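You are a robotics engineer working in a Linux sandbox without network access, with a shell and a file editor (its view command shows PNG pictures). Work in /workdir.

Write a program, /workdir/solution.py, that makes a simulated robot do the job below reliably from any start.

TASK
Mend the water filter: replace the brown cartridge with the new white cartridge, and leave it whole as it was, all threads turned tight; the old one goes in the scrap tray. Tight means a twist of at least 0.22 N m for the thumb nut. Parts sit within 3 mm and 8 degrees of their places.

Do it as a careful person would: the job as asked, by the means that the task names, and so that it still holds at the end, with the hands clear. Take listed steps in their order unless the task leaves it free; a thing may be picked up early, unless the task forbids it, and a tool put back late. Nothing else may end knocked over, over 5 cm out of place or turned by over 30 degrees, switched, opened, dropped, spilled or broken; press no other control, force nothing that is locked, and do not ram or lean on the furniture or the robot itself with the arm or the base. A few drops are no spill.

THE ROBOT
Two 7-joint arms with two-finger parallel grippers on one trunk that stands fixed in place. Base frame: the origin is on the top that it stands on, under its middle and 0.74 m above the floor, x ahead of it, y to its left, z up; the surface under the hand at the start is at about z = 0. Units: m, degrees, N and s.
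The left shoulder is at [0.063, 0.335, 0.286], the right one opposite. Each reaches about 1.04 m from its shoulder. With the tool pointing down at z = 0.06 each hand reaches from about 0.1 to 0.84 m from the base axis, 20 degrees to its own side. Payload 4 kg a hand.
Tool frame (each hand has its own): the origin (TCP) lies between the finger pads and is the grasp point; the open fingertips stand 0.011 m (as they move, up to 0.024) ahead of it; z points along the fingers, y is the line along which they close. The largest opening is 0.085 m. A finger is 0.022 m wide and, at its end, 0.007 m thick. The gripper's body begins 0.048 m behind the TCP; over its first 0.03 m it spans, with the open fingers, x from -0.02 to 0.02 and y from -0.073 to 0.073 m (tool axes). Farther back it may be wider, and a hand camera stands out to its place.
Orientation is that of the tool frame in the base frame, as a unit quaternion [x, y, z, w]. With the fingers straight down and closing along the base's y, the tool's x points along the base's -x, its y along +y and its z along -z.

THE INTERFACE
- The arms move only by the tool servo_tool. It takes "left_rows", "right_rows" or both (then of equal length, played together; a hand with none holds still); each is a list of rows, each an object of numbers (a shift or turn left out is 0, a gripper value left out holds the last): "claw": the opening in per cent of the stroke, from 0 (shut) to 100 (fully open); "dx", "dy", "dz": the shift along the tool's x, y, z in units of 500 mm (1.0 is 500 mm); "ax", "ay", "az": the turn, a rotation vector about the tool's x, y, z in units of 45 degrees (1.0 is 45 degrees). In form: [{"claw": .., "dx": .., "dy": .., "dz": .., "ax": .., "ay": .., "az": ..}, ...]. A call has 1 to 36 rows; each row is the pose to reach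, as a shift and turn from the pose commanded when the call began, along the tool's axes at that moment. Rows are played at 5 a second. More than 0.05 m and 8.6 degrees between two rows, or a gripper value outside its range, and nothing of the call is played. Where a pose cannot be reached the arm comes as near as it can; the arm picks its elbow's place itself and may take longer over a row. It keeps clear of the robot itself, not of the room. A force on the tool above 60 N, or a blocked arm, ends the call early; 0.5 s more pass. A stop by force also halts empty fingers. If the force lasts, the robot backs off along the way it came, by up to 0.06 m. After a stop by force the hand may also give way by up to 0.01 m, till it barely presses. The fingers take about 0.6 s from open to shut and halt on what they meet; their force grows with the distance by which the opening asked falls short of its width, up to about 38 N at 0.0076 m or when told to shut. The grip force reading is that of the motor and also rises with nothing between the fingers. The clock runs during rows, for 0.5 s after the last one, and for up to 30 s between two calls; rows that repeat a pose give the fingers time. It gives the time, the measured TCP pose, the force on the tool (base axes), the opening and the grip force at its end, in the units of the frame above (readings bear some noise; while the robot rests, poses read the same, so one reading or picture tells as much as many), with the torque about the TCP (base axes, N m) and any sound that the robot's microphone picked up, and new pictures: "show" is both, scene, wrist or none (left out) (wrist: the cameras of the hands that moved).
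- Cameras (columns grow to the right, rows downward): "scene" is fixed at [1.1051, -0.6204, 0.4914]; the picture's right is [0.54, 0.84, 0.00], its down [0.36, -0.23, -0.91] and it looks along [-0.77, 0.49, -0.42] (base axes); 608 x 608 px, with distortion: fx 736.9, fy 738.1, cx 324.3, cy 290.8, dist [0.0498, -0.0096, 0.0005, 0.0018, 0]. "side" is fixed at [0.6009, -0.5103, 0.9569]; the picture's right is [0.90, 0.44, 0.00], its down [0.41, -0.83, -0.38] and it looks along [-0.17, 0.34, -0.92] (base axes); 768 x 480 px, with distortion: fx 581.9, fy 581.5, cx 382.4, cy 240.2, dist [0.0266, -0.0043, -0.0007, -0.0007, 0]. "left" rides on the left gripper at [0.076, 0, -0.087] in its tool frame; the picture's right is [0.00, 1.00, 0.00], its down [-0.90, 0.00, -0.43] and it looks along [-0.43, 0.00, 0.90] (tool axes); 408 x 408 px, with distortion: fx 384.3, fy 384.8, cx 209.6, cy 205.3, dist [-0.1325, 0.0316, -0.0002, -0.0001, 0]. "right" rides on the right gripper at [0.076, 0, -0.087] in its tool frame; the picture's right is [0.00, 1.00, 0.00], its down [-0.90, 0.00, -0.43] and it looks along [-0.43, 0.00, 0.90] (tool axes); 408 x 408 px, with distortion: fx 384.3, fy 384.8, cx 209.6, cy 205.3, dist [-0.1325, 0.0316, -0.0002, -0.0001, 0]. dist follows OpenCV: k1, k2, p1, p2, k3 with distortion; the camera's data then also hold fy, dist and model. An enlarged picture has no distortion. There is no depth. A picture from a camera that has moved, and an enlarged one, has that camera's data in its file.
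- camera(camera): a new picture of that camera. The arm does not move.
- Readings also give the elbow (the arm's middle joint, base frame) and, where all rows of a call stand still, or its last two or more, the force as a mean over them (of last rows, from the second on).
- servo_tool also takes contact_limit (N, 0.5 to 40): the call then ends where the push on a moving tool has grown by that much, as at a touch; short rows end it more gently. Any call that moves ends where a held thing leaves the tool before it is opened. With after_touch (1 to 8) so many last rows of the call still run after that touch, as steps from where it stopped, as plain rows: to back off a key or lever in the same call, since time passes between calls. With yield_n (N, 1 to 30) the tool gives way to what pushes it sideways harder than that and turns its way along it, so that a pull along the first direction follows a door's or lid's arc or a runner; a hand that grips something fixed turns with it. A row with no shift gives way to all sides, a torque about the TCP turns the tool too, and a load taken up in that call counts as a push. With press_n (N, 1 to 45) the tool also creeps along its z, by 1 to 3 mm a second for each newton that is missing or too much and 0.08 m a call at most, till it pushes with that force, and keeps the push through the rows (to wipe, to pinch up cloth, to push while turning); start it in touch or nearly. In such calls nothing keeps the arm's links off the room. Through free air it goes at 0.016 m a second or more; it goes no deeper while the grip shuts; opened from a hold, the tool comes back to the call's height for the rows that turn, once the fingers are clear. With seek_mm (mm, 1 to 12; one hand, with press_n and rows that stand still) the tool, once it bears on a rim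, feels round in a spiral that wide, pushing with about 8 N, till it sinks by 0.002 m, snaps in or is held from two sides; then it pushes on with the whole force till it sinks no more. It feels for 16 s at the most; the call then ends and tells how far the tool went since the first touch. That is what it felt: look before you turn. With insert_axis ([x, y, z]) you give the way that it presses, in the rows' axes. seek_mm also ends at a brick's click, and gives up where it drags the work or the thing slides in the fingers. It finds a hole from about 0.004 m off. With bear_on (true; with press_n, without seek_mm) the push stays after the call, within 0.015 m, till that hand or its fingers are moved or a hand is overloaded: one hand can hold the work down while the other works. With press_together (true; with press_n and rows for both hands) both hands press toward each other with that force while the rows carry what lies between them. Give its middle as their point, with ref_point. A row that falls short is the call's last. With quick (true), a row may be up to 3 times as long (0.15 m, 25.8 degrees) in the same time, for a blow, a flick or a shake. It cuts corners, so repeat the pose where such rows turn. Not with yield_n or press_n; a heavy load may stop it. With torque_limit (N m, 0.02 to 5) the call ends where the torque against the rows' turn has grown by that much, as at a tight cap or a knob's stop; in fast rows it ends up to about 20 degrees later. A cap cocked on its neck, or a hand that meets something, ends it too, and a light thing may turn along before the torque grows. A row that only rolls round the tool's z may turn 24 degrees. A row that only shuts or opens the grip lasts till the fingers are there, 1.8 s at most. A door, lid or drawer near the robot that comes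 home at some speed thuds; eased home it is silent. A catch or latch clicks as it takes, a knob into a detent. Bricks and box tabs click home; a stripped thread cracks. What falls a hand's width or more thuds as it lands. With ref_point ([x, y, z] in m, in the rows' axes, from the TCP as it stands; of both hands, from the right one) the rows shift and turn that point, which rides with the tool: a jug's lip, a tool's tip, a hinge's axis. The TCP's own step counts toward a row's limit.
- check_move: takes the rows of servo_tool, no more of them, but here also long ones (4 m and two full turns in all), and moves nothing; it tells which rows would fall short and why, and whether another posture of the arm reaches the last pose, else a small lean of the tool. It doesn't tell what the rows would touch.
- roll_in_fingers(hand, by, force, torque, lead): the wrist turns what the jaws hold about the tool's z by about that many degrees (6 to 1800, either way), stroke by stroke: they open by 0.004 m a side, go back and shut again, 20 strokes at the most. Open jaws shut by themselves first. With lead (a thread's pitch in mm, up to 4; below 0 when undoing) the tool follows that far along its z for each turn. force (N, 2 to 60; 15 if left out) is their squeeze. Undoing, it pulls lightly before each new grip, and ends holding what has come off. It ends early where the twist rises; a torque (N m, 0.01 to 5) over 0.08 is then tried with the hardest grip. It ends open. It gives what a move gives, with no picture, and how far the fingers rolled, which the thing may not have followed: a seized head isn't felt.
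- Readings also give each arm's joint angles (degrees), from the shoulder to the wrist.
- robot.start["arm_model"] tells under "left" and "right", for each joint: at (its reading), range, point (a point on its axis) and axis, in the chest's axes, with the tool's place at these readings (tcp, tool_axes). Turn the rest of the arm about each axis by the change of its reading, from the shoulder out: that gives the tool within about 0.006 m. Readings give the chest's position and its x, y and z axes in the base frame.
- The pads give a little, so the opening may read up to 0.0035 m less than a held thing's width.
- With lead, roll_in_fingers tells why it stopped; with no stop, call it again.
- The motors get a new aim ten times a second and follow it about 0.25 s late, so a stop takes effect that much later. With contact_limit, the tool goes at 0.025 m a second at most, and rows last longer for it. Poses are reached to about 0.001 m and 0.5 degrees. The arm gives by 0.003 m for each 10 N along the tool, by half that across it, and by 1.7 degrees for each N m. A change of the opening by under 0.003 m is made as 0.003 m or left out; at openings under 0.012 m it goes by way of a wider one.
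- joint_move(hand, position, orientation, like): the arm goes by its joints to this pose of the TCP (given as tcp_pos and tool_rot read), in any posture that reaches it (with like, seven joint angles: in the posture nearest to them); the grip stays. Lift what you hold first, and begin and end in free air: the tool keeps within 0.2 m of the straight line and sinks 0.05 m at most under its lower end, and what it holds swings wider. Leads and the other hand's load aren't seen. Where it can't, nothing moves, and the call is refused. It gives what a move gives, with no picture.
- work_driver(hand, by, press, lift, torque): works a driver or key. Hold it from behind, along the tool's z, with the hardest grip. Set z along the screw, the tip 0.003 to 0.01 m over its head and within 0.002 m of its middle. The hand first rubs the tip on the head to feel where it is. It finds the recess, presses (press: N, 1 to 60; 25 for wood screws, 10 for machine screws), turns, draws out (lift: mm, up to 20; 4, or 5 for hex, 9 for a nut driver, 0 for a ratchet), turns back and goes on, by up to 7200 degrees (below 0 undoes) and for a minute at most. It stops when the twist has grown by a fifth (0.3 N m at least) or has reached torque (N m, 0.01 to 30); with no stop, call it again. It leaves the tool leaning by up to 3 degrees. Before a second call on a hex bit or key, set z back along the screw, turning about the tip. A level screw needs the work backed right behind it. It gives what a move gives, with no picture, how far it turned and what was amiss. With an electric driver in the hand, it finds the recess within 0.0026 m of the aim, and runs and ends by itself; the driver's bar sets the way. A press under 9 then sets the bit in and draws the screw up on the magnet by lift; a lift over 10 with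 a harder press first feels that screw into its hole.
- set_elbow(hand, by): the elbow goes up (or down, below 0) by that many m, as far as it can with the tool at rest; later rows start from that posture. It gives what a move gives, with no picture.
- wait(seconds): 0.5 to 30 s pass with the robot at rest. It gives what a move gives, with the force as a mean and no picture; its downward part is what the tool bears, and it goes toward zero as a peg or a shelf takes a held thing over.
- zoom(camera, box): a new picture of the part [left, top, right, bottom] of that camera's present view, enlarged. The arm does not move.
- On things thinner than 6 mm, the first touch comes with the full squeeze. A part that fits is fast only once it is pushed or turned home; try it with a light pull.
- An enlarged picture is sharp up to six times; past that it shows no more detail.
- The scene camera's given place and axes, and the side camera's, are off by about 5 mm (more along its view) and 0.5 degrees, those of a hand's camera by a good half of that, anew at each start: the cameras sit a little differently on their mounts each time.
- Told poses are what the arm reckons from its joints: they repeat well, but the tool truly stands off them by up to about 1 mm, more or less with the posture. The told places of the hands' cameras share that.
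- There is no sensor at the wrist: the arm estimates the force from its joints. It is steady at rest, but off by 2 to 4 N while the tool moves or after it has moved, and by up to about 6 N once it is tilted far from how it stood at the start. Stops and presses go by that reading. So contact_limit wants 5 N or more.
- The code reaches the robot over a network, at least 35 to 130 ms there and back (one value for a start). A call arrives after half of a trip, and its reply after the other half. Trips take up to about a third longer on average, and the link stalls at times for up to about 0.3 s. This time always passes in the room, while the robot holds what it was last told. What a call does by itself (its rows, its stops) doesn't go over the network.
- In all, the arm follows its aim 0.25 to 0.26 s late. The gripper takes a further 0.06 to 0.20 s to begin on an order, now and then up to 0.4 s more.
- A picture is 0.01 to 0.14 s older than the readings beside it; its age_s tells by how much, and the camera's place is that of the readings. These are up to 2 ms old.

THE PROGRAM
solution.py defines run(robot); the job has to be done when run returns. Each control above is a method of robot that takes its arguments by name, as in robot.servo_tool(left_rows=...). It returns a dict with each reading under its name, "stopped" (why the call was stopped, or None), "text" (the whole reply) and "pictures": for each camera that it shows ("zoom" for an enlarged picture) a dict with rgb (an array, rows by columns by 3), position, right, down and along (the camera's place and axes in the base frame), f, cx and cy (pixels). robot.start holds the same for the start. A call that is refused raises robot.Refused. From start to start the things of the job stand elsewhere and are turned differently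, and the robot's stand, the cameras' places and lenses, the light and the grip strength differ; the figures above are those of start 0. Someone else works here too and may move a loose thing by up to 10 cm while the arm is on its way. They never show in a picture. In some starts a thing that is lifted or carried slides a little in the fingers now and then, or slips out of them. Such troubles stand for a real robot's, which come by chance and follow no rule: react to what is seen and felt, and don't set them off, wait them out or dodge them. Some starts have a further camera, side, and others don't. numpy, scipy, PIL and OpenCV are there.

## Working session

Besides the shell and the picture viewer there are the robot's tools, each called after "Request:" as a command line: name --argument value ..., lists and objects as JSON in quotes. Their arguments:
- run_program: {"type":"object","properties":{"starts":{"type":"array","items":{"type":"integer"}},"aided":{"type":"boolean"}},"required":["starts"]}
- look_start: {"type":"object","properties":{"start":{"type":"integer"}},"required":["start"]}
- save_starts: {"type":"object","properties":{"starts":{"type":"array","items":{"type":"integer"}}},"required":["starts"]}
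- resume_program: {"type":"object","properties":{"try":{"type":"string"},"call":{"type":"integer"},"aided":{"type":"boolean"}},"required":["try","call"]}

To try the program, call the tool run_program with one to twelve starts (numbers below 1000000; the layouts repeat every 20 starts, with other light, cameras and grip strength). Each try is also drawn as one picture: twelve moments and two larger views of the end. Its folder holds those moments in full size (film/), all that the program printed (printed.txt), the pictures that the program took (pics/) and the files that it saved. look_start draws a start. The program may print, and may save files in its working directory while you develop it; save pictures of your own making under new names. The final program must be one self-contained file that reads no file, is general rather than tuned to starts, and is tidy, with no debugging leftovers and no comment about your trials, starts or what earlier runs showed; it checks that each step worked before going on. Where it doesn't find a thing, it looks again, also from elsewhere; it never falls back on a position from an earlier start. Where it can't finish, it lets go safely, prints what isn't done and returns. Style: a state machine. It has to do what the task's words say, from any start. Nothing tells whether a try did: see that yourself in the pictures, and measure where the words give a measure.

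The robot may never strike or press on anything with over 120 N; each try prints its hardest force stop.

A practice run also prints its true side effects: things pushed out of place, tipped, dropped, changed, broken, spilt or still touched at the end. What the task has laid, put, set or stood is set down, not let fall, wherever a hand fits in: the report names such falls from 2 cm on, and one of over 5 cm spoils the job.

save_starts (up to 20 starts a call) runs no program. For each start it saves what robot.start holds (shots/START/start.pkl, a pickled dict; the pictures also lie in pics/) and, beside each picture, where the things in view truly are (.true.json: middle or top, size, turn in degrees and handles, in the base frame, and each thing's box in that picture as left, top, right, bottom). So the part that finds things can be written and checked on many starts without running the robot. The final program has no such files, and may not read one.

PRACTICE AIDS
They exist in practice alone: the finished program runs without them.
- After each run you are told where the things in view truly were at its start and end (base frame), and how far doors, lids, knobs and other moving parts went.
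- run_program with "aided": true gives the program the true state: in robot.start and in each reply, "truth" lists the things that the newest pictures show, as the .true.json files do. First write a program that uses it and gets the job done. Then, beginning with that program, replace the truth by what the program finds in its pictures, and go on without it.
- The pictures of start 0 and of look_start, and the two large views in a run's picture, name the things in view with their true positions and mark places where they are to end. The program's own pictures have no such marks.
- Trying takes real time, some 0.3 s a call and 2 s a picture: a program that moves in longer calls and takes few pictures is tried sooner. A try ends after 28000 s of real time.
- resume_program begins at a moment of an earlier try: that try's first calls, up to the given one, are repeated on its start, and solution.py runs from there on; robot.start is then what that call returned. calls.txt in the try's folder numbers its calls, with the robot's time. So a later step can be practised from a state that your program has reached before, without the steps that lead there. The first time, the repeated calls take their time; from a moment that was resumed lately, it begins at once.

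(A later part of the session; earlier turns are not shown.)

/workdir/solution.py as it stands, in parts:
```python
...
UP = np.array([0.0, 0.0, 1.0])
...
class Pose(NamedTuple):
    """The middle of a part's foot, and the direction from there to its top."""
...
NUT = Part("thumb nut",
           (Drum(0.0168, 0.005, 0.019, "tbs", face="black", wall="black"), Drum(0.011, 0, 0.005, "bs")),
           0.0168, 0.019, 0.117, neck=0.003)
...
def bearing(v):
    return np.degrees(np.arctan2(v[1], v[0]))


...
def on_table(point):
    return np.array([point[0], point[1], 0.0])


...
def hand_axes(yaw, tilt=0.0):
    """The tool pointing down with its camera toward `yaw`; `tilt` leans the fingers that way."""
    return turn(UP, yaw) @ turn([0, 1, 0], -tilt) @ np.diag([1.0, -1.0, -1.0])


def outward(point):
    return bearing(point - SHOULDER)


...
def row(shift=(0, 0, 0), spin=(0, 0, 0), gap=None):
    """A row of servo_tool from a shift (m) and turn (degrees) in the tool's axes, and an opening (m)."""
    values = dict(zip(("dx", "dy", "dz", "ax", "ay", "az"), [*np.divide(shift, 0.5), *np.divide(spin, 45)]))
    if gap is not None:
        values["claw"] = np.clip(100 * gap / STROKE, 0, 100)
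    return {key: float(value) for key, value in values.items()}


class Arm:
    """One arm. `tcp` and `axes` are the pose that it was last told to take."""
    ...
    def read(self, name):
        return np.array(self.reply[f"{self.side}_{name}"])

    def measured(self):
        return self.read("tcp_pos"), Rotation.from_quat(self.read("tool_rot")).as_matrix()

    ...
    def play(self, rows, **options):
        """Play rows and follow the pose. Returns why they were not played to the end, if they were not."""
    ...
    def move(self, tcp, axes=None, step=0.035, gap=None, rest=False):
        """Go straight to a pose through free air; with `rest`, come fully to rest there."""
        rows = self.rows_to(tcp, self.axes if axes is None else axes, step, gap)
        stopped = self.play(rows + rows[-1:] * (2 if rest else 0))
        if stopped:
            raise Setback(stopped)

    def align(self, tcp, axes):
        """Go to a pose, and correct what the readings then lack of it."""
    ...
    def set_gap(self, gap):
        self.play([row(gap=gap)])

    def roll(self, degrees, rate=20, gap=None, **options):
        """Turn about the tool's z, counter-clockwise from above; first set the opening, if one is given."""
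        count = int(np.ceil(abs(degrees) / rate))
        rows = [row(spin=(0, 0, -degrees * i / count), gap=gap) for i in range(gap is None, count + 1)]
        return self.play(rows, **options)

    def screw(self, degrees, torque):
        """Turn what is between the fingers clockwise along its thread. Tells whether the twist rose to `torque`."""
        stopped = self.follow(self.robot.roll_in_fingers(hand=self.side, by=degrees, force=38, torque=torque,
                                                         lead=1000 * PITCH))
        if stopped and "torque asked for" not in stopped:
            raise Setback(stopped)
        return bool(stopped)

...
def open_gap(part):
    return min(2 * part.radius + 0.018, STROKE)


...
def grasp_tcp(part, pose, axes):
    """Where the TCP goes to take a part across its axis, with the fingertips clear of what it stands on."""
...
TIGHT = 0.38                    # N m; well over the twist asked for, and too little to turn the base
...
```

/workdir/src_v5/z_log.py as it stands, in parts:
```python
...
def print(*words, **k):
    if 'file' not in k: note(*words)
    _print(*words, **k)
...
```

Request:
run_program --starts '[300,302,304,309,310,313,314,317,323,327,328,339]'

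```text
start 300: the program ran to its end; ended at 756 s after 427 calls; force stops 0; side effects: none; picture: runs/034_start300/film.png
truly, at the start (base frame, m): filter base middle [0.447, -0.212, 0.065], turned -30.0 degrees; white cartridge middle [0.685, -0.202, 0.019], turned -5.0 degrees; sealing collar middle [0.447, -0.219, 0.105], turned -30.0 degrees; filter housing middle [0.447, -0.219, 0.07], turned -30.0 degrees; thumb nut middle [0.447, -0.219, 0.127], turned -30.0 degrees; brown cartridge middle [0.447, -0.219, 0.06], turned -30.0 degrees; scrap top [0.217, -0.089, 0.004], turned 4.0 degrees; filter leaflet middle [0.461, 0.108, 0.133], turned 2.0 degrees
truly, at the end (base frame, m): filter base middle [0.447, -0.212, 0.065], turned -32.0 degrees; white cartridge middle [0.447, -0.22, 0.06], turned -50.0 degrees; sealing collar middle [0.447, -0.219, 0.105], turned -31.0 degrees; filter housing middle [0.447, -0.219, 0.07], turned -32.0 degrees; thumb nut middle [0.447, -0.219, 0.127], turned 2.0 degrees; brown cartridge middle [0.223, -0.084, 0.042], turned 10.0 degrees; scrap top [0.217, -0.089, 0.004], turned 4.0 degrees; scrap tray middle [0.217, -0.089, 0.015], turned 4.0 degrees; filter leaflet middle [0.461, 0.108, 0.133], turned 2.0 degrees; teal shorts middle [0.474, 0.322, 0.031], its own corners (two of the hem, then the upper outer ends) [[0.441, 0.269, 0.001], [0.541, 0.23, 0.001], [0.543, 0.406, 0.001], [0.412, 0.349, 0.002]], the middle of its top edge [0.389, 0.407, 0.001], 20% lying open
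Done: the white cartridge is in, the thumb nut is tight and the brown cartridge is in the scrap tray.

start 302: the program ran to its end; ended at 718 s after 401 calls; force stops 0; side effects: none; picture: runs/034_start302/film.png
truly, at the start (base frame, m): filter base middle [0.428, -0.262, 0.065], turned 1.0 degrees; white cartridge middle [0.676, -0.173, 0.048], turned 83.0 degrees; sealing collar middle [0.432, -0.268, 0.105], turned 1.0 degrees; filter housing middle [0.432, -0.268, 0.07], turned 1.0 degrees; thumb nut middle [0.432, -0.268, 0.127], turned 1.0 degrees; brown cartridge middle [0.432, -0.268, 0.06], turned 1.0 degrees; scrap top [0.189, -0.187, 0.004], turned 27.0 degrees; filter leaflet middle [0.355, 0.061, 0.133], turned 0.0 degrees; small blue board middle [0.689, -0.133, 0.005], turned -2.0 degrees; drip hose middle [0.73, -0.025, 0.003]; drip hose middle [0.73, 0.028, 0.003]; hose connector middle [0.824, -0.042, 0.007], turned -89.0 degrees; hose connector middle [0.824, -0.008, 0.007], turned 89.0 degrees; hose connector middle [0.824, 0.011, 0.007], turned -89.0 degrees; hose connector middle [0.824, 0.045, 0.007], turned 89.0 degrees
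truly, at the end (base frame, m): filter base middle [0.428, -0.262, 0.065], turned 1.0 degrees; white cartridge middle [0.432, -0.267, 0.06], turned 84.0 degrees; sealing collar middle [0.431, -0.268, 0.105], turned 0.0 degrees; filter housing middle [0.432, -0.268, 0.07], turned 41.0 degrees; thumb nut middle [0.432, -0.268, 0.127], turned 41.0 degrees; brown cartridge middle [0.191, -0.187, 0.042], turned 40.0 degrees; scrap top [0.189, -0.187, 0.004], turned 27.0 degrees; scrap tray middle [0.189, -0.187, 0.015], turned 27.0 degrees; filter leaflet middle [0.355, 0.061, 0.133], turned 0.0 degrees; teal shorts middle [0.424, 0.272, 0.031], its own corners (two of the hem, then the upper outer ends) [[0.391, 0.219, 0.001], [0.491, 0.18, 0.001], [0.493, 0.356, 0.001], [0.362, 0.299, 0.002]], the middle of its top edge [0.339, 0.357, 0.001], 20% lying open
Done: the white cartridge is in, the thumb nut is tight and the brown cartridge is in the scrap tray.

start 304: the program ran to its end; ended at 705 s after 407 calls; force stops 0; side effects: none; picture: runs/034_start304/film.png
truly, at the start (base frame, m): filter base middle [0.445, -0.122, 0.065], turned -17.0 degrees; white cartridge middle [0.73, -0.152, 0.048], turned -139.0 degrees; sealing collar middle [0.447, -0.128, 0.105], turned -17.0 degrees; filter housing middle [0.447, -0.128, 0.07], turned -17.0 degrees; thumb nut middle [0.447, -0.128, 0.127], turned -17.0 degrees; brown cartridge middle [0.447, -0.128, 0.06], turned -17.0 degrees; scrap top [0.198, -0.145, 0.004], turned -1.0 degrees; filter leaflet middle [0.43, 0.115, 0.133], turned 0.0 degrees; drip hose middle [0.73, 0.025, 0.003]; drip hose middle [0.73, 0.078, 0.003]; small blue board middle [0.674, -0.116, 0.005], turned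 10.0 degrees; teal shorts middle [0.424, 0.322, 0.031], its own corners (two of the hem, then the upper outer ends) [[0.391, 0.269, 0.001], [0.491, 0.23, 0.001], [0.493, 0.406, 0.001], [0.362, 0.349, 0.002]], the middle of its top edge [0.339, 0.407, 0.001], 20% lying open; hose connector middle [0.824, 0.042, 0.007], turned 89.0 degrees; hose connector middle [0.824, 0.061, 0.007], turned -89.0 degrees; hose connector middle [0.824, 0.008, 0.007], turned -89.0 degrees; hose connector middle [0.824, 0.095, 0.007], turned 89.0 degrees
truly, at the end (base frame, m): filter base middle [0.445, -0.122, 0.065], turned -18.0 degrees; white cartridge middle [0.447, -0.13, 0.06], turned -126.0 degrees; sealing collar middle [0.447, -0.129, 0.105], turned -18.0 degrees; filter housing middle [0.448, -0.129, 0.07], turned -18.0 degrees; thumb nut middle [0.447, -0.129, 0.127], turned 20.0 degrees; brown cartridge middle [0.213, -0.144, 0.042], turned 5.0 degrees; scrap top [0.198, -0.145, 0.004], turned -1.0 degrees; scrap tray middle [0.198, -0.145, 0.015], turned -1.0 degrees; filter leaflet middle [0.43, 0.115, 0.133], turned 0.0 degrees; teal shorts middle [0.424, 0.322, 0.031], its own corners (two of the hem, then the upper outer ends) [[0.391, 0.269, 0.001], [0.491, 0.23, 0.001], [0.493, 0.406, 0.001], [0.362, 0.349, 0.002]], the middle of its top edge [0.339, 0.407, 0.001], 20% lying open
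Done: the white cartridge is in, the thumb nut is tight and the brown cartridge is in the scrap tray.

start 309: the program ran to its end; ended at 732 s after 425 calls; force stops 0; side effects: none; picture: runs/034_start309/film.png
truly, at the start (base frame, m): filter base middle [0.478, -0.168, 0.065], turned 32.0 degrees; white cartridge middle [0.832, -0.148, 0.048], turned 59.0 degrees; sealing collar middle [0.484, -0.171, 0.105], turned 32.0 degrees; filter housing middle [0.484, -0.171, 0.07], turned 32.0 degrees; thumb nut middle [0.484, -0.171, 0.127], turned 32.0 degrees; brown cartridge middle [0.484, -0.171, 0.06], turned 32.0 degrees; scrap top [0.24, -0.079, 0.004], turned -1.0 degrees; filter leaflet middle [0.53, 0.115, 0.133], turned 0.0 degrees; small blue board middle [0.771, -0.097, 0.005], turned -3.0 degrees; teal shorts middle [0.524, 0.322, 0.031], its own corners (two of the hem, then the upper outer ends) [[0.491, 0.269, 0.001], [0.591, 0.23, 0.001], [0.593, 0.406, 0.001], [0.462, 0.349, 0.002]], the middle of its top edge [0.439, 0.407, 0.001], 20% lying open; drip hose middle [0.83, 0.025, 0.003]; drip hose middle [0.83, 0.078, 0.003]; scrap tray middle [0.24, -0.079, 0.015], turned -1.0 degrees
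truly, at the end (base frame, m): filter base middle [0.478, -0.168, 0.065], turned 32.0 degrees; white cartridge middle [0.484, -0.172, 0.06], turned 66.0 degrees; sealing collar middle [0.485, -0.171, 0.105], turned 33.0 degrees; filter housing middle [0.484, -0.17, 0.07], turned 31.0 degrees; thumb nut middle [0.484, -0.171, 0.127], turned 79.0 degrees; brown cartridge middle [0.243, -0.081, 0.042], turned 66.0 degrees; scrap top [0.24, -0.079, 0.004], turned -1.0 degrees; scrap tray middle [0.24, -0.079, 0.015], turned -1.0 degrees; filter leaflet middle [0.53, 0.115, 0.133], turned 0.0 degrees; teal shorts middle [0.524, 0.322, 0.031], its own corners (two of the hem, then the upper outer ends) [[0.491, 0.269, 0.001], [0.591, 0.23, 0.001], [0.593, 0.406, 0.001], [0.462, 0.349, 0.002]], the middle of its top edge [0.439, 0.407, 0.001], 20% lying open
Done: the white cartridge is in, the thumb nut is tight and the brown cartridge is in the scrap tray.

start 310: the program ran to its end; ended at 749 s after 438 calls; force stops 0; side effects: none; picture: runs/034_start310/film.png
truly, at the start (base frame, m): filter base middle [0.546, -0.157, 0.065], turned 8.0 degrees; white cartridge middle [0.796, -0.036, 0.048], turned 45.0 degrees; sealing collar middle [0.551, -0.162, 0.105], turned 8.0 degrees; filter housing middle [0.551, -0.162, 0.07], turned 8.0 degrees; thumb nut middle [0.551, -0.162, 0.127], turned 8.0 degrees; brown cartridge middle [0.551, -0.162, 0.06], turned 8.0 degrees; scrap top [0.286, -0.094, 0.004], turned -7.0 degrees; filter leaflet middle [0.536, 0.106, 0.133], turned -2.0 degrees; teal shorts middle [0.524, 0.322, 0.031], its own corners (two of the hem, then the upper outer ends) [[0.491, 0.269, 0.001], [0.591, 0.23, 0.001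], [0.593, 0.406, 0.001], [0.462, 0.349, 0.002]], the middle of its top edge [0.439, 0.407, 0.001], 20% lying open; scrap tray middle [0.286, -0.094, 0.015], turned -7.0 degrees
truly, at the end (base frame, m): filter base middle [0.546, -0.157, 0.065], turned 8.0 degrees; white cartridge middle [0.551, -0.161, 0.06], turned 42.0 degrees; sealing collar middle [0.551, -0.162, 0.105], turned 6.0 degrees; filter housing middle [0.55, -0.163, 0.07], turned 8.0 degrees; thumb nut middle [0.551, -0.162, 0.127], turned 48.0 degrees; brown cartridge middle [0.284, -0.088, 0.042], turned 37.0 degrees; scrap top [0.286, -0.094, 0.004], turned -7.0 degrees; scrap tray middle [0.286, -0.094, 0.015], turned -7.0 degrees; filter leaflet middle [0.536, 0.106, 0.133], turned -2.0 degrees; teal shorts middle [0.524, 0.322, 0.031], its own corners (two of the hem, then the upper outer ends) [[0.491, 0.269, 0.001], [0.591, 0.23, 0.001], [0.593, 0.406, 0.001], [0.462, 0.349, 0.002]], the middle of its top edge [0.439, 0.407, 0.001], 20% lying open
Done: the white cartridge is in, the thumb nut is tight and the brown cartridge is in the scrap tray.

start 313: the program ran to its end; ended at 739 s after 413 calls; force stops 0; side effects: none; picture: runs/034_start313/film.png
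truly, at the start (base frame, m): filter base middle [0.497, -0.179, 0.065], turned 7.0 degrees; white cartridge middle [0.635, -0.198, 0.048], turned -28.0 degrees; sealing collar middle [0.501, -0.185, 0.105], turned 7.0 degrees; filter housing middle [0.501, -0.185, 0.07], turned 7.0 degrees; thumb nut middle [0.501, -0.185, 0.127], turned 7.0 degrees; brown cartridge middle [0.501, -0.185, 0.06], turned 7.0 degrees; scrap top [0.182, -0.135, 0.004], turned 7.0 degrees; filter leaflet middle [0.429, 0.057, 0.133], turned -2.0 degrees; scrap tray middle [0.182, -0.135, 0.015], turned 7.0 degrees; small blue board middle [0.681, -0.16, 0.005], turned -7.0 degrees; teal shorts middle [0.424, 0.272, 0.031], its own corners (two of the hem, then the upper outer ends) [[0.391, 0.219, 0.001], [0.491, 0.18, 0.001], [0.493, 0.356, 0.001], [0.362, 0.299, 0.002]], the middle of its top edge [0.339, 0.357, 0.001], 20% lying open
truly, at the end (base frame, m): filter base middle [0.496, -0.18, 0.065], turned 6.0 degrees; white cartridge middle [0.5, -0.184, 0.06], turned -24.0 degrees; sealing collar middle [0.5, -0.185, 0.105], turned 6.0 degrees; filter housing middle [0.5, -0.185, 0.07], turned -5.0 degrees; thumb nut middle [0.501, -0.185, 0.127], turned 43.0 degrees; brown cartridge middle [0.196, -0.13, 0.042], turned 44.0 degrees; scrap top [0.182, -0.135, 0.004], turned 7.0 degrees; scrap tray middle [0.182, -0.135, 0.015], turned 7.0 degrees; filter leaflet middle [0.429, 0.057, 0.133], turned -2.0 degrees; teal shorts middle [0.424, 0.272, 0.031], its own corners (two of the hem, then the upper outer ends) [[0.391, 0.219, 0.001], [0.491, 0.18, 0.001], [0.493, 0.356, 0.001], [0.362, 0.299, 0.002]], the middle of its top edge [0.339, 0.357, 0.001], 20% lying open
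Done: the white cartridge is in, the thumb nut is tight and the brown cartridge is in the scrap tray.

start 314: the program ran to its end; ended at 757 s after 431 calls; force stops 0; side effects: none; picture: runs/034_start314/film.png
truly, at the start (base frame, m): filter base middle [0.555, -0.107, 0.065], turned -25.0 degrees; white cartridge middle [0.799, -0.064, 0.048], turned 65.0 degrees; sealing collar middle [0.556, -0.114, 0.105], turned -25.0 degrees; filter housing middle [0.556, -0.114, 0.07], turned -25.0 degrees; thumb nut middle [0.556, -0.114, 0.127], turned -25.0 degrees; brown cartridge middle [0.556, -0.114, 0.06], turned -25.0 degrees; scrap top [0.271, -0.075, 0.004], turned 2.0 degrees; filter leaflet middle [0.53, 0.115, 0.133], turned 0.0 degrees; teal shorts middle [0.524, 0.322, 0.031], its own corners (two of the hem, then the upper outer ends) [[0.491, 0.269, 0.001], [0.591, 0.23, 0.001], [0.593, 0.406, 0.001], [0.462, 0.349, 0.002]], the middle of its top edge [0.439, 0.407, 0.001], 20% lying open; scrap tray middle [0.271, -0.075, 0.015], turned 2.0 degrees
truly, at the end (base frame, m): filter base middle [0.555, -0.107, 0.065], turned -25.0 degrees; white cartridge middle [0.556, -0.115, 0.06], turned 68.0 degrees; sealing collar middle [0.555, -0.115, 0.105], turned -19.0 degrees; filter housing middle [0.555, -0.114, 0.07], turned -25.0 degrees; thumb nut middle [0.556, -0.114, 0.127], turned -9.0 degrees; brown cartridge middle [0.284, -0.081, 0.042], turned 0.0 degrees; scrap top [0.271, -0.075, 0.004], turned 2.0 degrees; scrap tray middle [0.271, -0.075, 0.015], turned 2.0 degrees; filter leaflet middle [0.53, 0.115, 0.133], turned 0.0 degrees; teal shorts middle [0.524, 0.322, 0.031], its own corners (two of the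 hem, then the upper outer ends) [[0.491, 0.269, 0.001], [0.591, 0.23, 0.001], [0.593, 0.406, 0.001], [0.462, 0.349, 0.002]], the middle of its top edge [0.439, 0.407, 0.001], 20% lying open
Done: the white cartridge is in, the thumb nut is tight and the brown cartridge is in the scrap tray.

start 317: the program ran to its end; ended at 719 s after 419 calls; force stops 0; side effects: none; picture: runs/034_start317/film.png
truly, at the start (base frame, m): filter base middle [0.415, -0.164, 0.065], turned 14.0 degrees; white cartridge middle [0.629, -0.143, 0.048], turned -5.0 degrees; sealing collar middle [0.42, -0.169, 0.105], turned 14.0 degrees; filter housing middle [0.42, -0.169, 0.07], turned 14.0 degrees; thumb nut middle [0.42, -0.169, 0.127], turned 14.0 degrees; brown cartridge middle [0.42, -0.169, 0.06], turned 14.0 degrees; scrap top [0.145, -0.085, 0.004], turned 14.0 degrees; filter leaflet middle [0.43, 0.115, 0.133], turned 0.0 degrees
truly, at the end (base frame, m): filter base middle [0.416, -0.164, 0.065], turned 12.0 degrees; white cartridge middle [0.421, -0.169, 0.06], turned 3.0 degrees; sealing collar middle [0.422, -0.169, 0.105], turned 9.0 degrees; filter housing middle [0.421, -0.168, 0.07], turned 42.0 degrees; thumb nut middle [0.421, -0.169, 0.127], turned 48.0 degrees; brown cartridge middle [0.164, -0.092, 0.042], turned 60.0 degrees; scrap top [0.145, -0.085, 0.004], turned 14.0 degrees; scrap tray middle [0.145, -0.085, 0.015], turned 14.0 degrees; filter leaflet middle [0.43, 0.115, 0.133], turned 0.0 degrees; teal shorts middle [0.424, 0.322, 0.031], its own corners (two of the hem, then the upper outer ends) [[0.391, 0.269, 0.001], [0.491, 0.23, 0.001], [0.493, 0.406, 0.001], [0.362, 0.349, 0.002]], the middle of its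 top edge [0.339, 0.407, 0.001], 20% lying open
Setback in PARK: stopped in row 5 (right hand): the held thing left the tool; the commanded pose is now the measured one
Setback in TAKE_OFF: stopped in row 6 (right hand): the held thing left the tool; the commanded pose is now the measured one
Done: the white cartridge is in, the thumb nut is tight and the brown cartridge is in the scrap tray.

start 323: the program ran to its end; ended at 833 s after 459 calls; force stops 0; side effects: none; picture: runs/034_start323/film.png
truly, at the start (base frame, m): filter base middle [0.427, -0.169, 0.065], turned -58.0 degrees; white cartridge middle [0.715, -0.255, 0.019], turned 180.0 degrees; sealing collar middle [0.423, -0.175, 0.105], turned -58.0 degrees; filter housing middle [0.423, -0.175, 0.07], turned -58.0 degrees; thumb nut middle [0.423, -0.175, 0.127], turned -58.0 degrees; brown cartridge middle [0.423, -0.175, 0.06], turned -58.0 degrees; scrap top [0.194, -0.164, 0.004], turned -11.0 degrees; filter leaflet middle [0.43, 0.065, 0.133], turned 0.0 degrees; drip hose middle [0.73, 0.028, 0.003]; drip hose middle [0.73, -0.025, 0.003]; teal shorts middle [0.424, 0.272, 0.031], its own corners (two of the hem, then the upper outer ends) [[0.391, 0.219, 0.001], [0.491, 0.18, 0.001], [0.493, 0.356, 0.001], [0.362, 0.299, 0.002]], the middle of its top edge [0.339, 0.357, 0.001], 20% lying open; small blue board middle [0.698, -0.131, 0.005], turned -2.0 degrees; hose connector middle [0.824, 0.045, 0.007], turned 89.0 degrees; hose connector middle [0.824, 0.011, 0.007], turned -89.0 degrees; hose connector middle [0.824, -0.008, 0.007], turned 89.0 degrees; hose connector middle [0.824, -0.042, 0.007], turned -89.0 degrees
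truly, at the end (base frame, m): filter base middle [0.426, -0.169, 0.065], turned -59.0 degrees; white cartridge middle [0.422, -0.175, 0.06], turned -53.0 degrees; sealing collar middle [0.423, -0.174, 0.105], turned -54.0 degrees; filter housing middle [0.423, -0.175, 0.07], turned -59.0 degrees; thumb nut middle [0.423, -0.175, 0.127], turned -127.0 degrees; brown cartridge middle [0.215, -0.163, 0.042], turned 86.0 degrees; scrap top [0.194, -0.164, 0.004], turned -11.0 degrees; scrap tray middle [0.194, -0.164, 0.015], turned -11.0 degrees; filter leaflet middle [0.43, 0.065, 0.133], turned 0.0 degrees; teal shorts middle [0.424, 0.272, 0.031], its own corners (two of the hem, then the upper outer ends) [[0.391, 0.219, 0.001], [0.491, 0.18, 0.001], [0.493, 0.356, 0.001], [0.362, 0.299, 0.002]], the middle of its top edge [0.339, 0.357, 0.001], 20% lying open
Setback in PARK: stopped in row 2 (right hand): the held thing left the tool; the commanded pose is now the measured one
Done: the white cartridge is in, the thumb nut is tight and the brown cartridge is in the scrap tray.

start 327: the program ran to its end; ended at 727 s after 425 calls; force stops 0; side effects: none; picture: runs/034_start327/film.png
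truly, at the start (base frame, m): filter base middle [0.481, -0.128, 0.065], turned -30.0 degrees; white cartridge middle [0.79, -0.208, 0.02], turned 176.0 degrees; sealing collar middle [0.482, -0.135, 0.105], turned -30.0 degrees; filter housing middle [0.482, -0.135, 0.07], turned -30.0 degrees; thumb nut middle [0.482, -0.135, 0.127], turned -30.0 degrees; brown cartridge middle [0.482, -0.135, 0.06], turned -30.0 degrees; scrap top [0.256, -0.14, 0.004], turned 7.0 degrees; filter leaflet middle [0.474, 0.105, 0.133], turned -3.0 degrees; scrap tray middle [0.256, -0.14, 0.015], turned 7.0 degrees; teal shorts middle [0.474, 0.322, 0.031], its own corners (two of the hem, then the upper outer ends) [[0.441, 0.269, 0.001], [0.541, 0.23, 0.001], [0.543, 0.406, 0.001], [0.412, 0.349, 0.002]], the middle of its top edge [0.389, 0.407, 0.001], 20% lying open
truly, at the end (base frame, m): filter base middle [0.482, -0.129, 0.065], turned -31.0 degrees; white cartridge middle [0.481, -0.136, 0.06], turned -11.0 degrees; sealing collar middle [0.482, -0.136, 0.105], turned -30.0 degrees; filter housing middle [0.482, -0.136, 0.07], turned -30.0 degrees; thumb nut middle [0.482, -0.136, 0.127], turned -100.0 degrees; brown cartridge middle [0.265, -0.141, 0.042], turned -12.0 degrees; scrap top [0.256, -0.14, 0.004], turned 7.0 degrees; scrap tray middle [0.256, -0.14, 0.015], turned 7.0 degrees; filter leaflet middle [0.474, 0.105, 0.133], turned -3.0 degrees; teal shorts middle [0.474, 0.322, 0.031], its own corners (two of the hem, then the upper outer ends) [[0.441, 0.269, 0.001], [0.541, 0.23, 0.001], [0.543, 0.406, 0.001], [0.412, 0.349, 0.002]], the middle of its top edge [0.389, 0.407, 0.001], 20% lying open
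Done: the white cartridge is in, the thumb nut is tight and the brown cartridge is in the scrap tray.

start 328: the program ran to its end; ended at 858 s after 490 calls; force stops 0; side effects: none; picture: runs/034_start328/film.png
truly, at the start (base frame, m): filter base middle [0.562, -0.262, 0.065], turned -48.0 degrees; white cartridge middle [0.873, -0.232, 0.02], turned 19.0 degrees; sealing collar middle [0.56, -0.269, 0.105], turned -48.0 degrees; filter housing middle [0.56, -0.269, 0.07], turned -48.0 degrees; thumb nut middle [0.56, -0.269, 0.127], turned -48.0 degrees; brown cartridge middle [0.56, -0.269, 0.06], turned -48.0 degrees; scrap top [0.296, -0.199, 0.004], turned -26.0 degrees; filter leaflet middle [0.53, 0.065, 0.133], turned 0.0 degrees; small blue board middle [0.761, -0.127, 0.005], turned -2.0 degrees; drip hose middle [0.83, 0.028, 0.003]; drip hose middle [0.83, -0.025, 0.003]
truly, at the end (base frame, m): filter base middle [0.562, -0.262, 0.065], turned -48.0 degrees; white cartridge middle [0.559, -0.269, 0.06], turned -158.0 degrees; sealing collar middle [0.559, -0.268, 0.105], turned -47.0 degrees; filter housing middle [0.559, -0.269, 0.07], turned -14.0 degrees; thumb nut middle [0.56, -0.269, 0.127], turned -120.0 degrees; brown cartridge middle [0.299, -0.198, 0.042], turned -26.0 degrees; scrap top [0.296, -0.199, 0.004], turned -26.0 degrees; scrap tray middle [0.296, -0.199, 0.015], turned -26.0 degrees; filter leaflet middle [0.53, 0.065, 0.133], turned 0.0 degrees
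Setback in PARK: stopped in row 5 (right hand): the held thing left the tool; the commanded pose is now the measured one
Setback in FIT: stopped in row 4 (right hand): the held thing left the tool; the commanded pose is now the measured one
Setback in SCREW_DOWN: the arm fell short of its aim
Done: the white cartridge is in, the thumb nut is tight and the brown cartridge is in the scrap tray.

start 339: the program ran to its end; ended at 753 s after 393 calls; force stops 0; side effects: none; picture: runs/034_start339/film.png
truly, at the start (base frame, m): filter base middle [0.407, -0.178, 0.065], turned 28.0 degrees; white cartridge middle [0.658, -0.191, 0.048], turned -19.0 degrees; sealing collar middle [0.413, -0.182, 0.105], turned 28.0 degrees; filter housing middle [0.413, -0.182, 0.07], turned 28.0 degrees; thumb nut middle [0.413, -0.182, 0.127], turned 28.0 degrees; brown cartridge middle [0.413, -0.182, 0.06], turned 28.0 degrees; scrap top [0.141, -0.139, 0.004], turned 29.0 degrees; filter leaflet middle [0.38, 0.065, 0.133], turned 0.0 degrees; drip hose middle [0.68, 0.028, 0.003]; drip hose middle [0.68, -0.025, 0.003]; small blue board middle [0.618, -0.138, 0.005], turned 8.0 degrees; hose connector middle [0.774, 0.045, 0.007], turned 89.0 degrees; hose connector middle [0.774, 0.011, 0.007], turned -89.0 degrees; hose connector middle [0.774, -0.008, 0.007], turned 89.0 degrees; hose connector middle [0.774, -0.042, 0.007], turned -89.0 degrees; teal shorts middle [0.374, 0.272, 0.031], its own corners (two of the hem, then the upper outer ends) [[0.341, 0.219, 0.001], [0.441, 0.18, 0.001], [0.443, 0.356, 0.001], [0.312, 0.299, 0.002]], the middle of its top edge [0.289, 0.357, 0.001], 20% lying open
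truly, at the end (base frame, m): filter base middle [0.407, -0.178, 0.065], turned 28.0 degrees; white cartridge middle [0.414, -0.182, 0.06], turned -16.0 degrees; sealing collar middle [0.414, -0.182, 0.105], turned 31.0 degrees; filter housing middle [0.413, -0.183, 0.07], turned 13.0 degrees; thumb nut middle [0.413, -0.182, 0.127], turned -40.0 degrees; brown cartridge middle [0.152, -0.124, 0.042], turned -168.0 degrees; scrap top [0.141, -0.139, 0.004], turned 29.0 degrees; scrap tray middle [0.141, -0.139, 0.015], turned 29.0 degrees; filter leaflet middle [0.38, 0.065, 0.133], turned 0.0 degrees; teal shorts middle [0.374, 0.272, 0.031], its own corners (two of the hem, then the upper outer ends) [[0.341, 0.219, 0.001], [0.441, 0.18, 0.001], [0.443, 0.356, 0.001], [0.312, 0.299, 0.002]], the middle of its top edge [0.289, 0.357, 0.001], 20% lying open
Setback in TAKE_OFF: stopped in row 9 (right hand): the held thing left the tool; the commanded pose is now the measured one
Done: the white cartridge is in, the thumb nut is tight and the brown cartridge is in the scrap tray.
```

```bash
cd /workdir && ls runs/034_start328 runs/034_start328/film | head -40; python3 - <<'E'
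import cv2,glob,numpy as np
ims=[]
for r in sorted(glob.glob('runs/034_*')):
    f=sorted(glob.glob(r+'/film/*.png'))
    im=cv2.imread(r+'/film.png')[600:1000,120:520].copy()
    cv2.putText(im,r[-3:],(5,390),0,0.9,(0,0,255),2); ims.append(im)
cv2.imwrite('pics/m.png',np.vstack([np.hstack(ims[i:i+4]) for i in (0,4,8)]))
E
cmp solution.py final_v1.py && echo same
```

```text
runs/034_start328:
calls.txt
film
film.png
pics
printed.txt
solution.py

runs/034_start328/film:
00_0s.png
01_46s.png
02_82s.png
03_119s.png
04_151s.png
05_211s.png
06_263s.png
07_367s.png
08_454s.png
09_622s.png
10_741s.png
11_858s.png
same
```

View /workdir/pics/m.png

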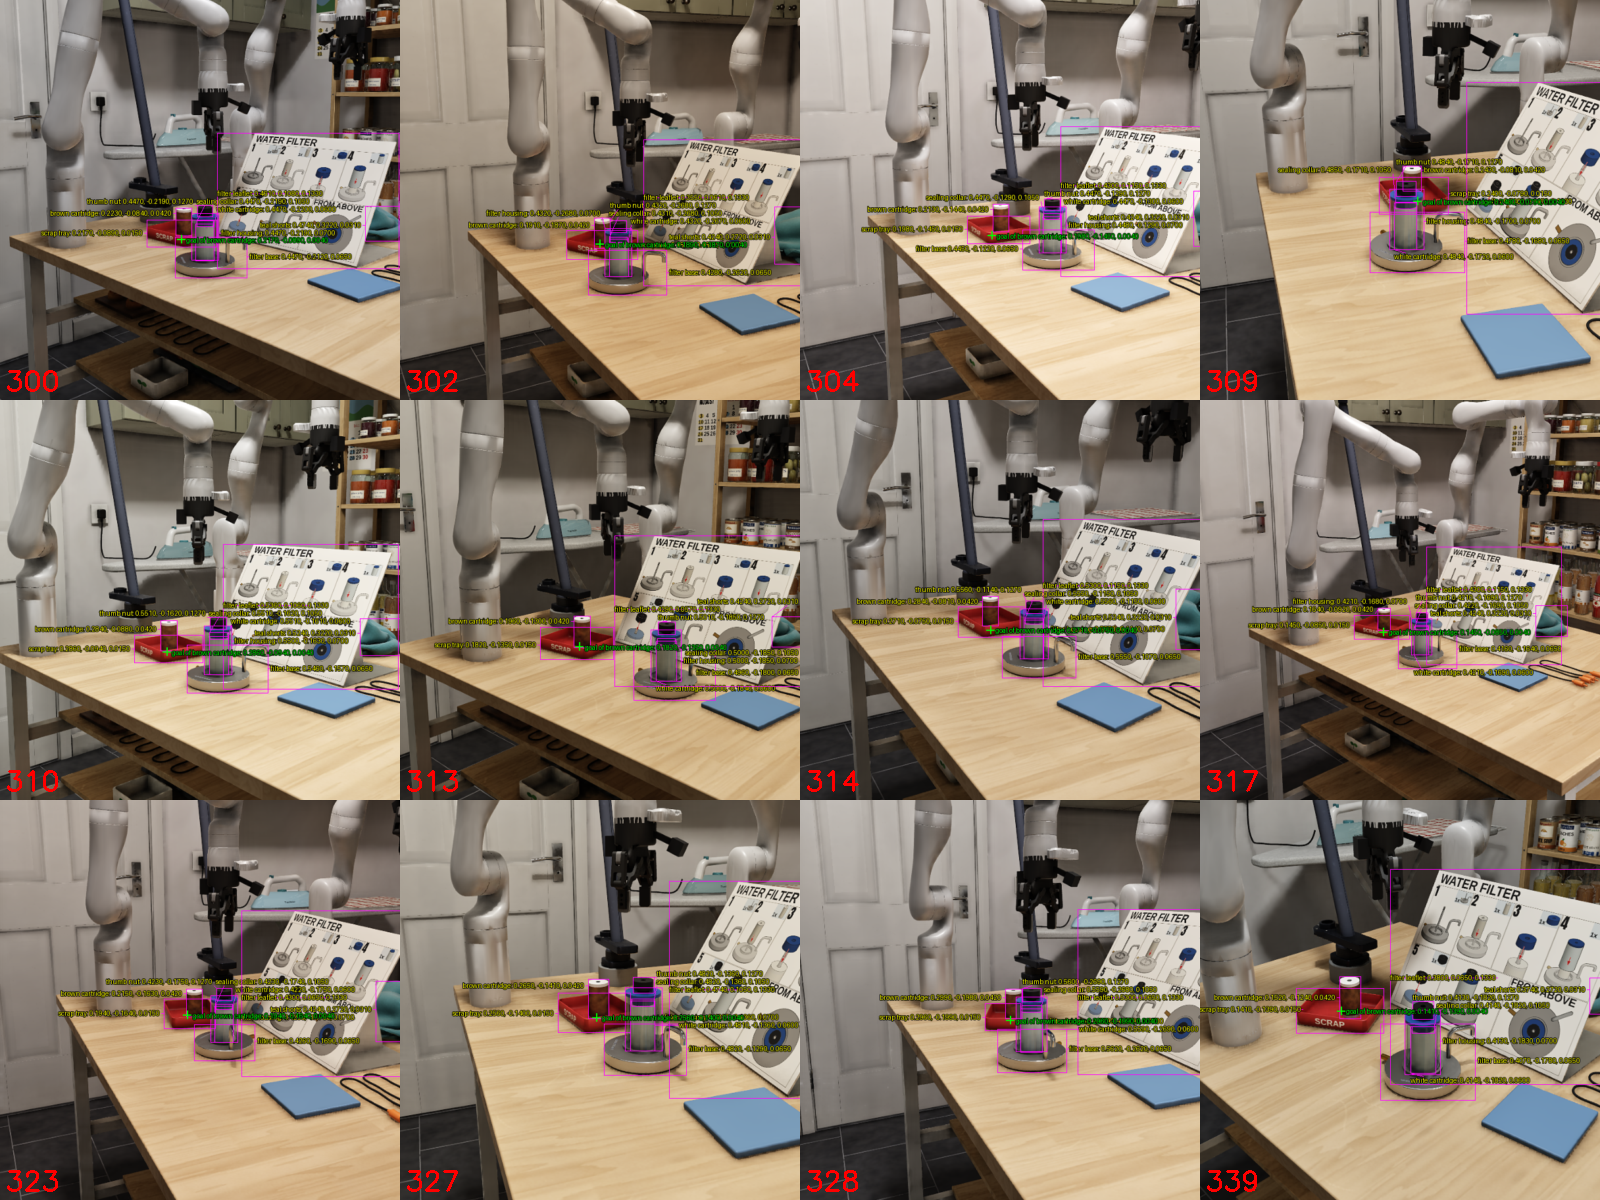

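```bash
cd /workdir && cat runs/034_start328/printed.txt; awk '$1>395' runs/034_start328/calls.txt | awk '{printf "%s:%s:%s ", $1,$2,substr($4,1,5)}'; echo; tail -12 runs/034_start314/calls.txt | tr '\n' ';'
cat > x3.py <<'E'
def _probe(robot):
    arm = Arm(robot, 'right')
    def things():
        return {t['name']: t for t in robot.camera(camera='right')['truth']}
    site = np.array([0.556, -0.114, 0.0]); axes = hand_axes(outward(site))
    arm.move(on_table(arm.tcp) + 0.3 * UP); arm.move(site + 0.2 * UP, axes, gap=open_gap(NUT), rest=True)
    site = on_table(things()['thumb nut']['centre'])
    tcp = grasp_tcp(NUT, Pose(site + NUT.seat * UP, UP), axes)
    arm.align(tcp + 0.03 * UP, axes); arm.align(tcp, axes); arm.set_gap(0)
    yaws = lambda: [things()[n]['yaw'] for n in ('thumb nut', 'filter base')]
    print('start', arm.read('torque')[2], yaws())
    for i in range(16):
        arm.play([row(spin=(0, 0, -0.5 * k)) for k in range(1, 6)])
        print('ccw', i, arm.read('torque')[2], f'{arm.gap * 1000:.1f}', yaws())
    arm.set_gap(open_gap(NUT)); arm.move(tcp + 0.1 * UP)
run = _probe
E
cat final_v1.py x3.py > solution.py
```

```text
Setback in PARK: stopped in row 5 (right hand): the held thing left the tool; the commanded pose is now the measured one
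Setback in FIT: stopped in row 4 (right hand): the held thing left the tool; the commanded pose is now the measured one
Setback in SCREW_DOWN: the arm fell short of its aim
Done: the white cartridge is in, the thumb nut is tight and the brown cartridge is in the scrap tray.
396:623.4:servo 397:624.9:servo 398:625.0:zoom 399:632.8:servo 400:634.1:servo 401:634.2:zoom 402:638.0:servo 403:639.5:servo 404:640.3:servo 405:641.7:servo 406:643.9:servo 407:647.1:servo 408:650.5:servo 409:651.5:servo 410:652.8:servo 411:653.6:servo 412:667.0:joint 413:669.7:servo 414:669.8:zoom 415:671.0:servo 416:672.2:servo 417:673.4:servo 418:676.2:servo 419:677.4:servo 420:678.6:servo 421:679.8:servo 422:680.8:servo 423:684.2:servo 424:686.8:servo 425:688.5:servo 426:689.3:servo 427:693.4:servo 428:696.3:servo 429:697.5:servo 430:698.3:servo 431:700.9:servo 432:703.8:servo 433:705.0:servo 434:705.8:servo 435:708.4:servo 436:711.6:servo 437:713.3:servo 438:714.1:servo 439:716.7:servo 440:719.8:servo 441:721.0:servo 442:721.8:servo 443:724.4:servo 444:727.6:servo 445:728.9:servo 446:729.6:servo 447:732.6:servo 448:735.6:servo 449:737.5:servo 450:738.3:servo 451:740.9:servo 452:743.9:servo 453:745.6:servo 454:746.4:servo 455:749.1:servo 456:752.1:servo 457:753.8:servo 458:754.6:servo 459:757.1:servo 460:760.3:servo 461:762.0:servo 462:762.8:servo 463:766.2:servo 464:769.2:servo 465:770.2:servo 466:771.0:servo 467:773.6:servo 468:776.5:servo 469:777.8:servo 470:778.5:servo 471:781.1:servo 472:784.1:servo 473:785.8:servo 474:786.6:servo 475:789.2:servo 476:792.4:servo 477:793.9:servo 478:794.7:servo 479:818.5:roll_ 480:831.1:roll_ 481:843.6:roll_ 482:844.9:servo 483:847.1:servo 484:852.3:servo 485:852.4:zoom 486:853.7:servo 487:853.8:zoom 488:856.2:servo 489:856.3:camer 490:858.0:zoom 
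420 717.1 s roll_in_fingers;421 729.9 s roll_in_fingers;422 742.3 s roll_in_fingers;423 743.6 s servo_tool;424 745.8 s servo_tool;425 750.9 s servo_tool;426 751.0 s zoom;427 752.2 s servo_tool;428 752.4 s zoom;429 754.8 s servo_tool;430 755.0 s camera;431 757.0 s zoom;
```

Request:
resume_program --try "034_start314" --call 431 --aided true

```text
start 314: the program ran to its end; ended at 802 s after 61 calls; force stops 0; side effects: none; picture: runs/035_start314/film.png
truly, at the start (base frame, m): filter base middle [0.555, -0.107, 0.065], turned -25.0 degrees; white cartridge middle [0.799, -0.064, 0.048], turned 65.0 degrees; sealing collar middle [0.556, -0.114, 0.105], turned -25.0 degrees; filter housing middle [0.556, -0.114, 0.07], turned -25.0 degrees; thumb nut middle [0.556, -0.114, 0.127], turned -25.0 degrees; brown cartridge middle [0.556, -0.114, 0.06], turned -25.0 degrees; scrap top [0.271, -0.075, 0.004], turned 2.0 degrees; filter leaflet middle [0.53, 0.115, 0.133], turned 0.0 degrees; teal shorts middle [0.524, 0.322, 0.031], its own corners (two of the hem, then the upper outer ends) [[0.491, 0.269, 0.001], [0.591, 0.23, 0.001], [0.593, 0.406, 0.001], [0.462, 0.349, 0.002]], the middle of its top edge [0.439, 0.407, 0.001], 20% lying open; scrap tray middle [0.271, -0.075, 0.015], turned 2.0 degrees
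truly, at the end (base frame, m): filter base middle [0.555, -0.107, 0.065], turned -25.0 degrees; white cartridge middle [0.556, -0.115, 0.06], turned 68.0 degrees; sealing collar middle [0.556, -0.114, 0.105], turned -19.0 degrees; filter housing middle [0.555, -0.114, 0.07], turned -25.0 degrees; thumb nut middle [0.556, -0.114, 0.127], turned 19.0 degrees; brown cartridge middle [0.284, -0.081, 0.042], turned 0.0 degrees; scrap top [0.271, -0.075, 0.004], turned 2.0 degrees; filter leaflet middle [0.53, 0.115, 0.133], turned 0.0 degrees; small blue board middle [0.785, -0.096, 0.005], turned 13.0 degrees; scrap tray middle [0.271, -0.075, 0.015], turned 2.0 degrees; drip hose middle [0.83, 0.025, 0.003]; teal shorts middle [0.524, 0.322, 0.031], its own corners (two of the hem, then the upper outer ends) [[0.491, 0.269, 0.001], [0.591, 0.23, 0.001], [0.593, 0.406, 0.001], [0.462, 0.349, 0.002]], the middle of its top edge [0.439, 0.407, 0.001], 20% lying open; drip hose middle [0.83, 0.078, 0.003]
start -0.2 [-9.0, -25.0]
ccw 0 -0.3 34.0 [-8.0, -25.0]
ccw 1 -0.05 33.6 [-8.0, -25.0]
ccw 2 0.0 33.6 [-8.0, -25.0]
ccw 3 0.15 33.3 [-8.0, -25.0]
ccw 4 -0.21 33.3 [-8.0, -25.0]
ccw 5 -0.26 32.9 [-6.0, -25.0]
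ccw 6 -0.08 32.9 [-4.0, -25.0]
ccw 7 0.13 32.9 [-1.0, -25.0]
ccw 8 0.08 32.9 [1.0, -25.0]
ccw 9 0.03 32.9 [4.0, -25.0]
ccw 10 0.16 32.9 [6.0, -25.0]
ccw 11 0.19 32.9 [9.0, -25.0]
ccw 12 -0.12 32.9 [11.0, -25.0]
ccw 13 -0.17 32.9 [14.0, -25.0]
ccw 14 0.02 32.9 [16.0, -25.0]
ccw 15 0.06 32.9 [19.0, -25.0]
```

```bash
cd /workdir && cp final_v1.py solution.py && echo restored
```

```text
restored
```

```bash
cd /workdir && cat > x3.py <<'E'
def _probe(robot):
    out = open('notes.txt', 'a')
    def say(*a): print(*a, file=out, flush=True)
    arm = Arm(robot, 'right')
    def things():
        return {t['name']: t for t in robot.camera(camera='right')['truth']}
    site = np.array([0.556, -0.114, 0.0]); axes = hand_axes(outward(site))
    arm.move(on_table(arm.tcp) + 0.3 * UP); arm.move(site + 0.2 * UP, axes, gap=open_gap(NUT), rest=True)
    nut = things()['thumb nut']; site = on_table(nut['centre'])
    def grip():
        y = things()['thumb nut']['yaw'] + 15; y += 30 * round((outward(site) - y) / 30)
        axes = hand_axes(y); tcp = grasp_tcp(NUT, Pose(site + NUT.seat * UP, UP), axes)
        arm.align(tcp, axes); arm.set_gap(0); arm.play([row()] * 3)
    def yaws():
        t = things(); return [t[n]['yaw'] for n in ('thumb nut', 'filter base')]
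    hand = lambda: round(bearing(arm.measured()[1][:, 0]), 1)
    arm.move(site + 0.16 * UP); grip(); say('start', yaws(), hand(), arm.gap)
    neutral = arm.pose
    for limit in (0.15, 0.2, 0.25, 0.3, 0.35, 0.4):
        stop = arm.roll(18, rate=0.5, torque_limit=limit)
        say('B ccw', limit, bool(stop), hand(), yaws(), arm.read('torque')[2])
        if not stop: break
        arm.move(*neutral, rest=True)
    for limit in (0.15, 0.25, 0.35, 0.45, 0.55, 0.15, 0.25, 0.35, 0.45):
        arm.set_gap(open_gap(NUT)); grip()
        stop = arm.roll(-35, rate=1, torque_limit=limit)
        y = yaws(); h = hand(); arm.set_gap(open_gap(NUT))
        say('C cw', limit, bool(stop), h, y, yaws())
        grip(); arm.roll(y[0] * -1 + 12, rate=3)
    for i in range(8):
        arm.set_gap(open_gap(NUT)); grip(); arm.roll(25 + 7 * i, rate=8); y0 = yaws()
        res = []
        for by in (360, 30):
            arm.screw(by, TIGHT); res.append(([l for l in arm.reply['text'].splitlines() if 'rolled' in l], yaws()))
        say('D', y0, res)
    say(arm.reply['text'])
    arm.set_gap(open_gap(NUT)); arm.move(arm.tcp + 0.1 * UP)
run = _probe
E
cat final_v1.py x3.py > solution.py
```

```text
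(no output)
```

Request:
resume_program --try "034_start314" --call 431 --aided true

```text
start 314: the program ran to its end; ended at 1285 s after 282 calls; force stops 0; side effects: none; picture: runs/036_start314/film.png
truly, at the start (base frame, m): filter base middle [0.555, -0.107, 0.065], turned -25.0 degrees; white cartridge middle [0.799, -0.064, 0.048], turned 65.0 degrees; sealing collar middle [0.556, -0.114, 0.105], turned -25.0 degrees; filter housing middle [0.556, -0.114, 0.07], turned -25.0 degrees; thumb nut middle [0.556, -0.114, 0.127], turned -25.0 degrees; brown cartridge middle [0.556, -0.114, 0.06], turned -25.0 degrees; scrap top [0.271, -0.075, 0.004], turned 2.0 degrees; filter leaflet middle [0.53, 0.115, 0.133], turned 0.0 degrees; teal shorts middle [0.524, 0.322, 0.031], its own corners (two of the hem, then the upper outer ends) [[0.491, 0.269, 0.001], [0.591, 0.23, 0.001], [0.593, 0.406, 0.001], [0.462, 0.349, 0.002]], the middle of its top edge [0.439, 0.407, 0.001], 20% lying open; scrap tray middle [0.271, -0.075, 0.015], turned 2.0 degrees
truly, at the end (base frame, m): filter base middle [0.555, -0.107, 0.065], turned -27.0 degrees; white cartridge middle [0.556, -0.115, 0.06], turned 66.0 degrees; sealing collar middle [0.556, -0.115, 0.105], turned -21.0 degrees; filter housing middle [0.555, -0.114, 0.07], turned -27.0 degrees; thumb nut middle [0.556, -0.114, 0.127], turned -21.0 degrees; brown cartridge middle [0.284, -0.081, 0.042], turned 0.0 degrees; scrap top [0.271, -0.075, 0.004], turned 2.0 degrees; filter leaflet middle [0.53, 0.115, 0.133], turned 0.0 degrees; small blue board middle [0.785, -0.096, 0.005], turned 13.0 degrees; scrap tray middle [0.271, -0.075, 0.015], turned 2.0 degrees; drip hose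 middle [0.83, 0.025, 0.003]; teal shorts middle [0.524, 0.322, 0.031], its own corners (two of the hem, then the upper outer ends) [[0.491, 0.269, 0.001], [0.591, 0.23, 0.001], [0.593, 0.406, 0.001], [0.462, 0.349, 0.002]], the middle of its top edge [0.439, 0.407, 0.001], 20% lying open; drip hose middle [0.83, 0.078, 0.003]
```

```bash
cd /workdir && cp final_v1.py solution.py; cut -c1-220 runs/036_start314/notes.txt
```

```text
start [-9.0, -25.0] 36.0 0.0329
B ccw 0.15 True 36.0 [-9.0, -25.0] 0.19
B ccw 0.2 True 36.4 [-8.0, -25.0] 0.08
B ccw 0.25 True 36.6 [-8.0, -25.0] 0.3
B ccw 0.3 True 36.7 [-8.0, -25.0] 0.15
B ccw 0.35 True 36.6 [-8.0, -25.0] 0.4
B ccw 0.4 True 37.0 [-8.0, -25.0] 0.55
C cw 0.15 True 37.0 [-8.0, -25.0] [-8.0, -25.0]
C cw 0.25 True 14.4 [0.0, -25.0] [0.0, -25.0]
C cw 0.35 True 14.6 [0.0, -25.0] [0.0, -25.0]
C cw 0.45 True 11.3 [-4.0, -26.0] [-4.0, -26.0]
C cw 0.55 True 6.0 [-9.0, -26.0] [-9.0, -26.0]
C cw 0.15 True 7.7 [-7.0, -26.0] [-7.0, -26.0]
C cw 0.25 True 16.2 [1.0, -26.0] [2.0, -26.0]
C cw 0.35 True 6.4 [-8.0, -26.0] [-8.0, -26.0]
C cw 0.45 True 0.3 [-14.0, -26.0] [-14.0, -26.0]
D [37.0, -26.0] [(['fingers rolled: 41.0'], [-10.0, -26.0]), (['fingers rolled: 1.0'], [-13.0, -26.0])]
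D [18.0, -26.0] [(['fingers rolled: 20.0'], [-13.0, -26.0]), (['fingers rolled: 1.0'], [-14.0, -26.0])]
D [25.0, -26.0] [(['fingers rolled: 31.0'], [-11.0, -26.0]), (['fingers rolled: 1.0'], [-12.0, -26.0])]
D [34.0, -26.0] [(['fingers rolled: 41.0'], [-11.0, -26.0]), (['fingers rolled: 1.0'], [-16.0, -26.0])]
D [43.0, -26.0] [(['fingers rolled: 41.0'], [-16.0, -27.0]), (['fingers rolled: 1.0'], [-22.0, -27.0])]
D [37.0, -27.0] [(['fingers rolled: 41.0'], [-11.0, -27.0]), (['fingers rolled: 1.0'], [-15.0, -27.0])]
D [52.0, -27.0] [(['fingers rolled: 41.0'], [-12.0, -27.0]), (['fingers rolled: 1.0'], [-15.0, -27.0])]
D [60.0, -27.0] [(['fingers rolled: 71.0'], [-20.0, -27.0]), (['fingers rolled: 1.0'], [-21.0, -27.0])]
time: 1282.2
left_tcp_pos: [0.45, 0.2998, 0.4201]
left_tool_rot: [0.001, 1.0, 0.0, 0.0]
left_contact_force: [-1.5, 0.3, -2.5]
left_mean force: [-1.55, 0.3, -2.52]
left_torque: [-0.16, -0.4, -0.01]
left_grip_width: 0.0851
left_grasp_force: 0.0
left_joint angles: [-21.0, 13.4, -34.3, 72.8, 7.5, 96.0, 168.3]
left_elbow: [0.1449, 0.3699, 0.6961]
right_tcp_pos: [0.5553, -0.1141, 0.1447]
right_tool_rot: [0.979, 0.204, 0.001, -0.001]
right_contact_force: [0.7, 0.0, 1.6]
right_mean force: [0.4, 0.07, 1.47]
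right_torque: [-0.1, 0.07, -0.15]
right_grip_width: 0.0488
right_grasp_force: 0.1
right_joint angles: [20.2, 39.7, -5.6, 80.3, 4.0, 60.1, -2.9]
right_elbow: [0.314, -0.243, 0.6099]
chest position: [0.0001, -0.0001, 0.2859]
chest axes: [[1.0, 0.0, 0.0], [0.0, 1.0, 0.0], [0.0, 0.0, 1.0]]
fingers rolled: 1.0
strokes: 2
stopped: the twist at the wrist rose to the torque asked for
```

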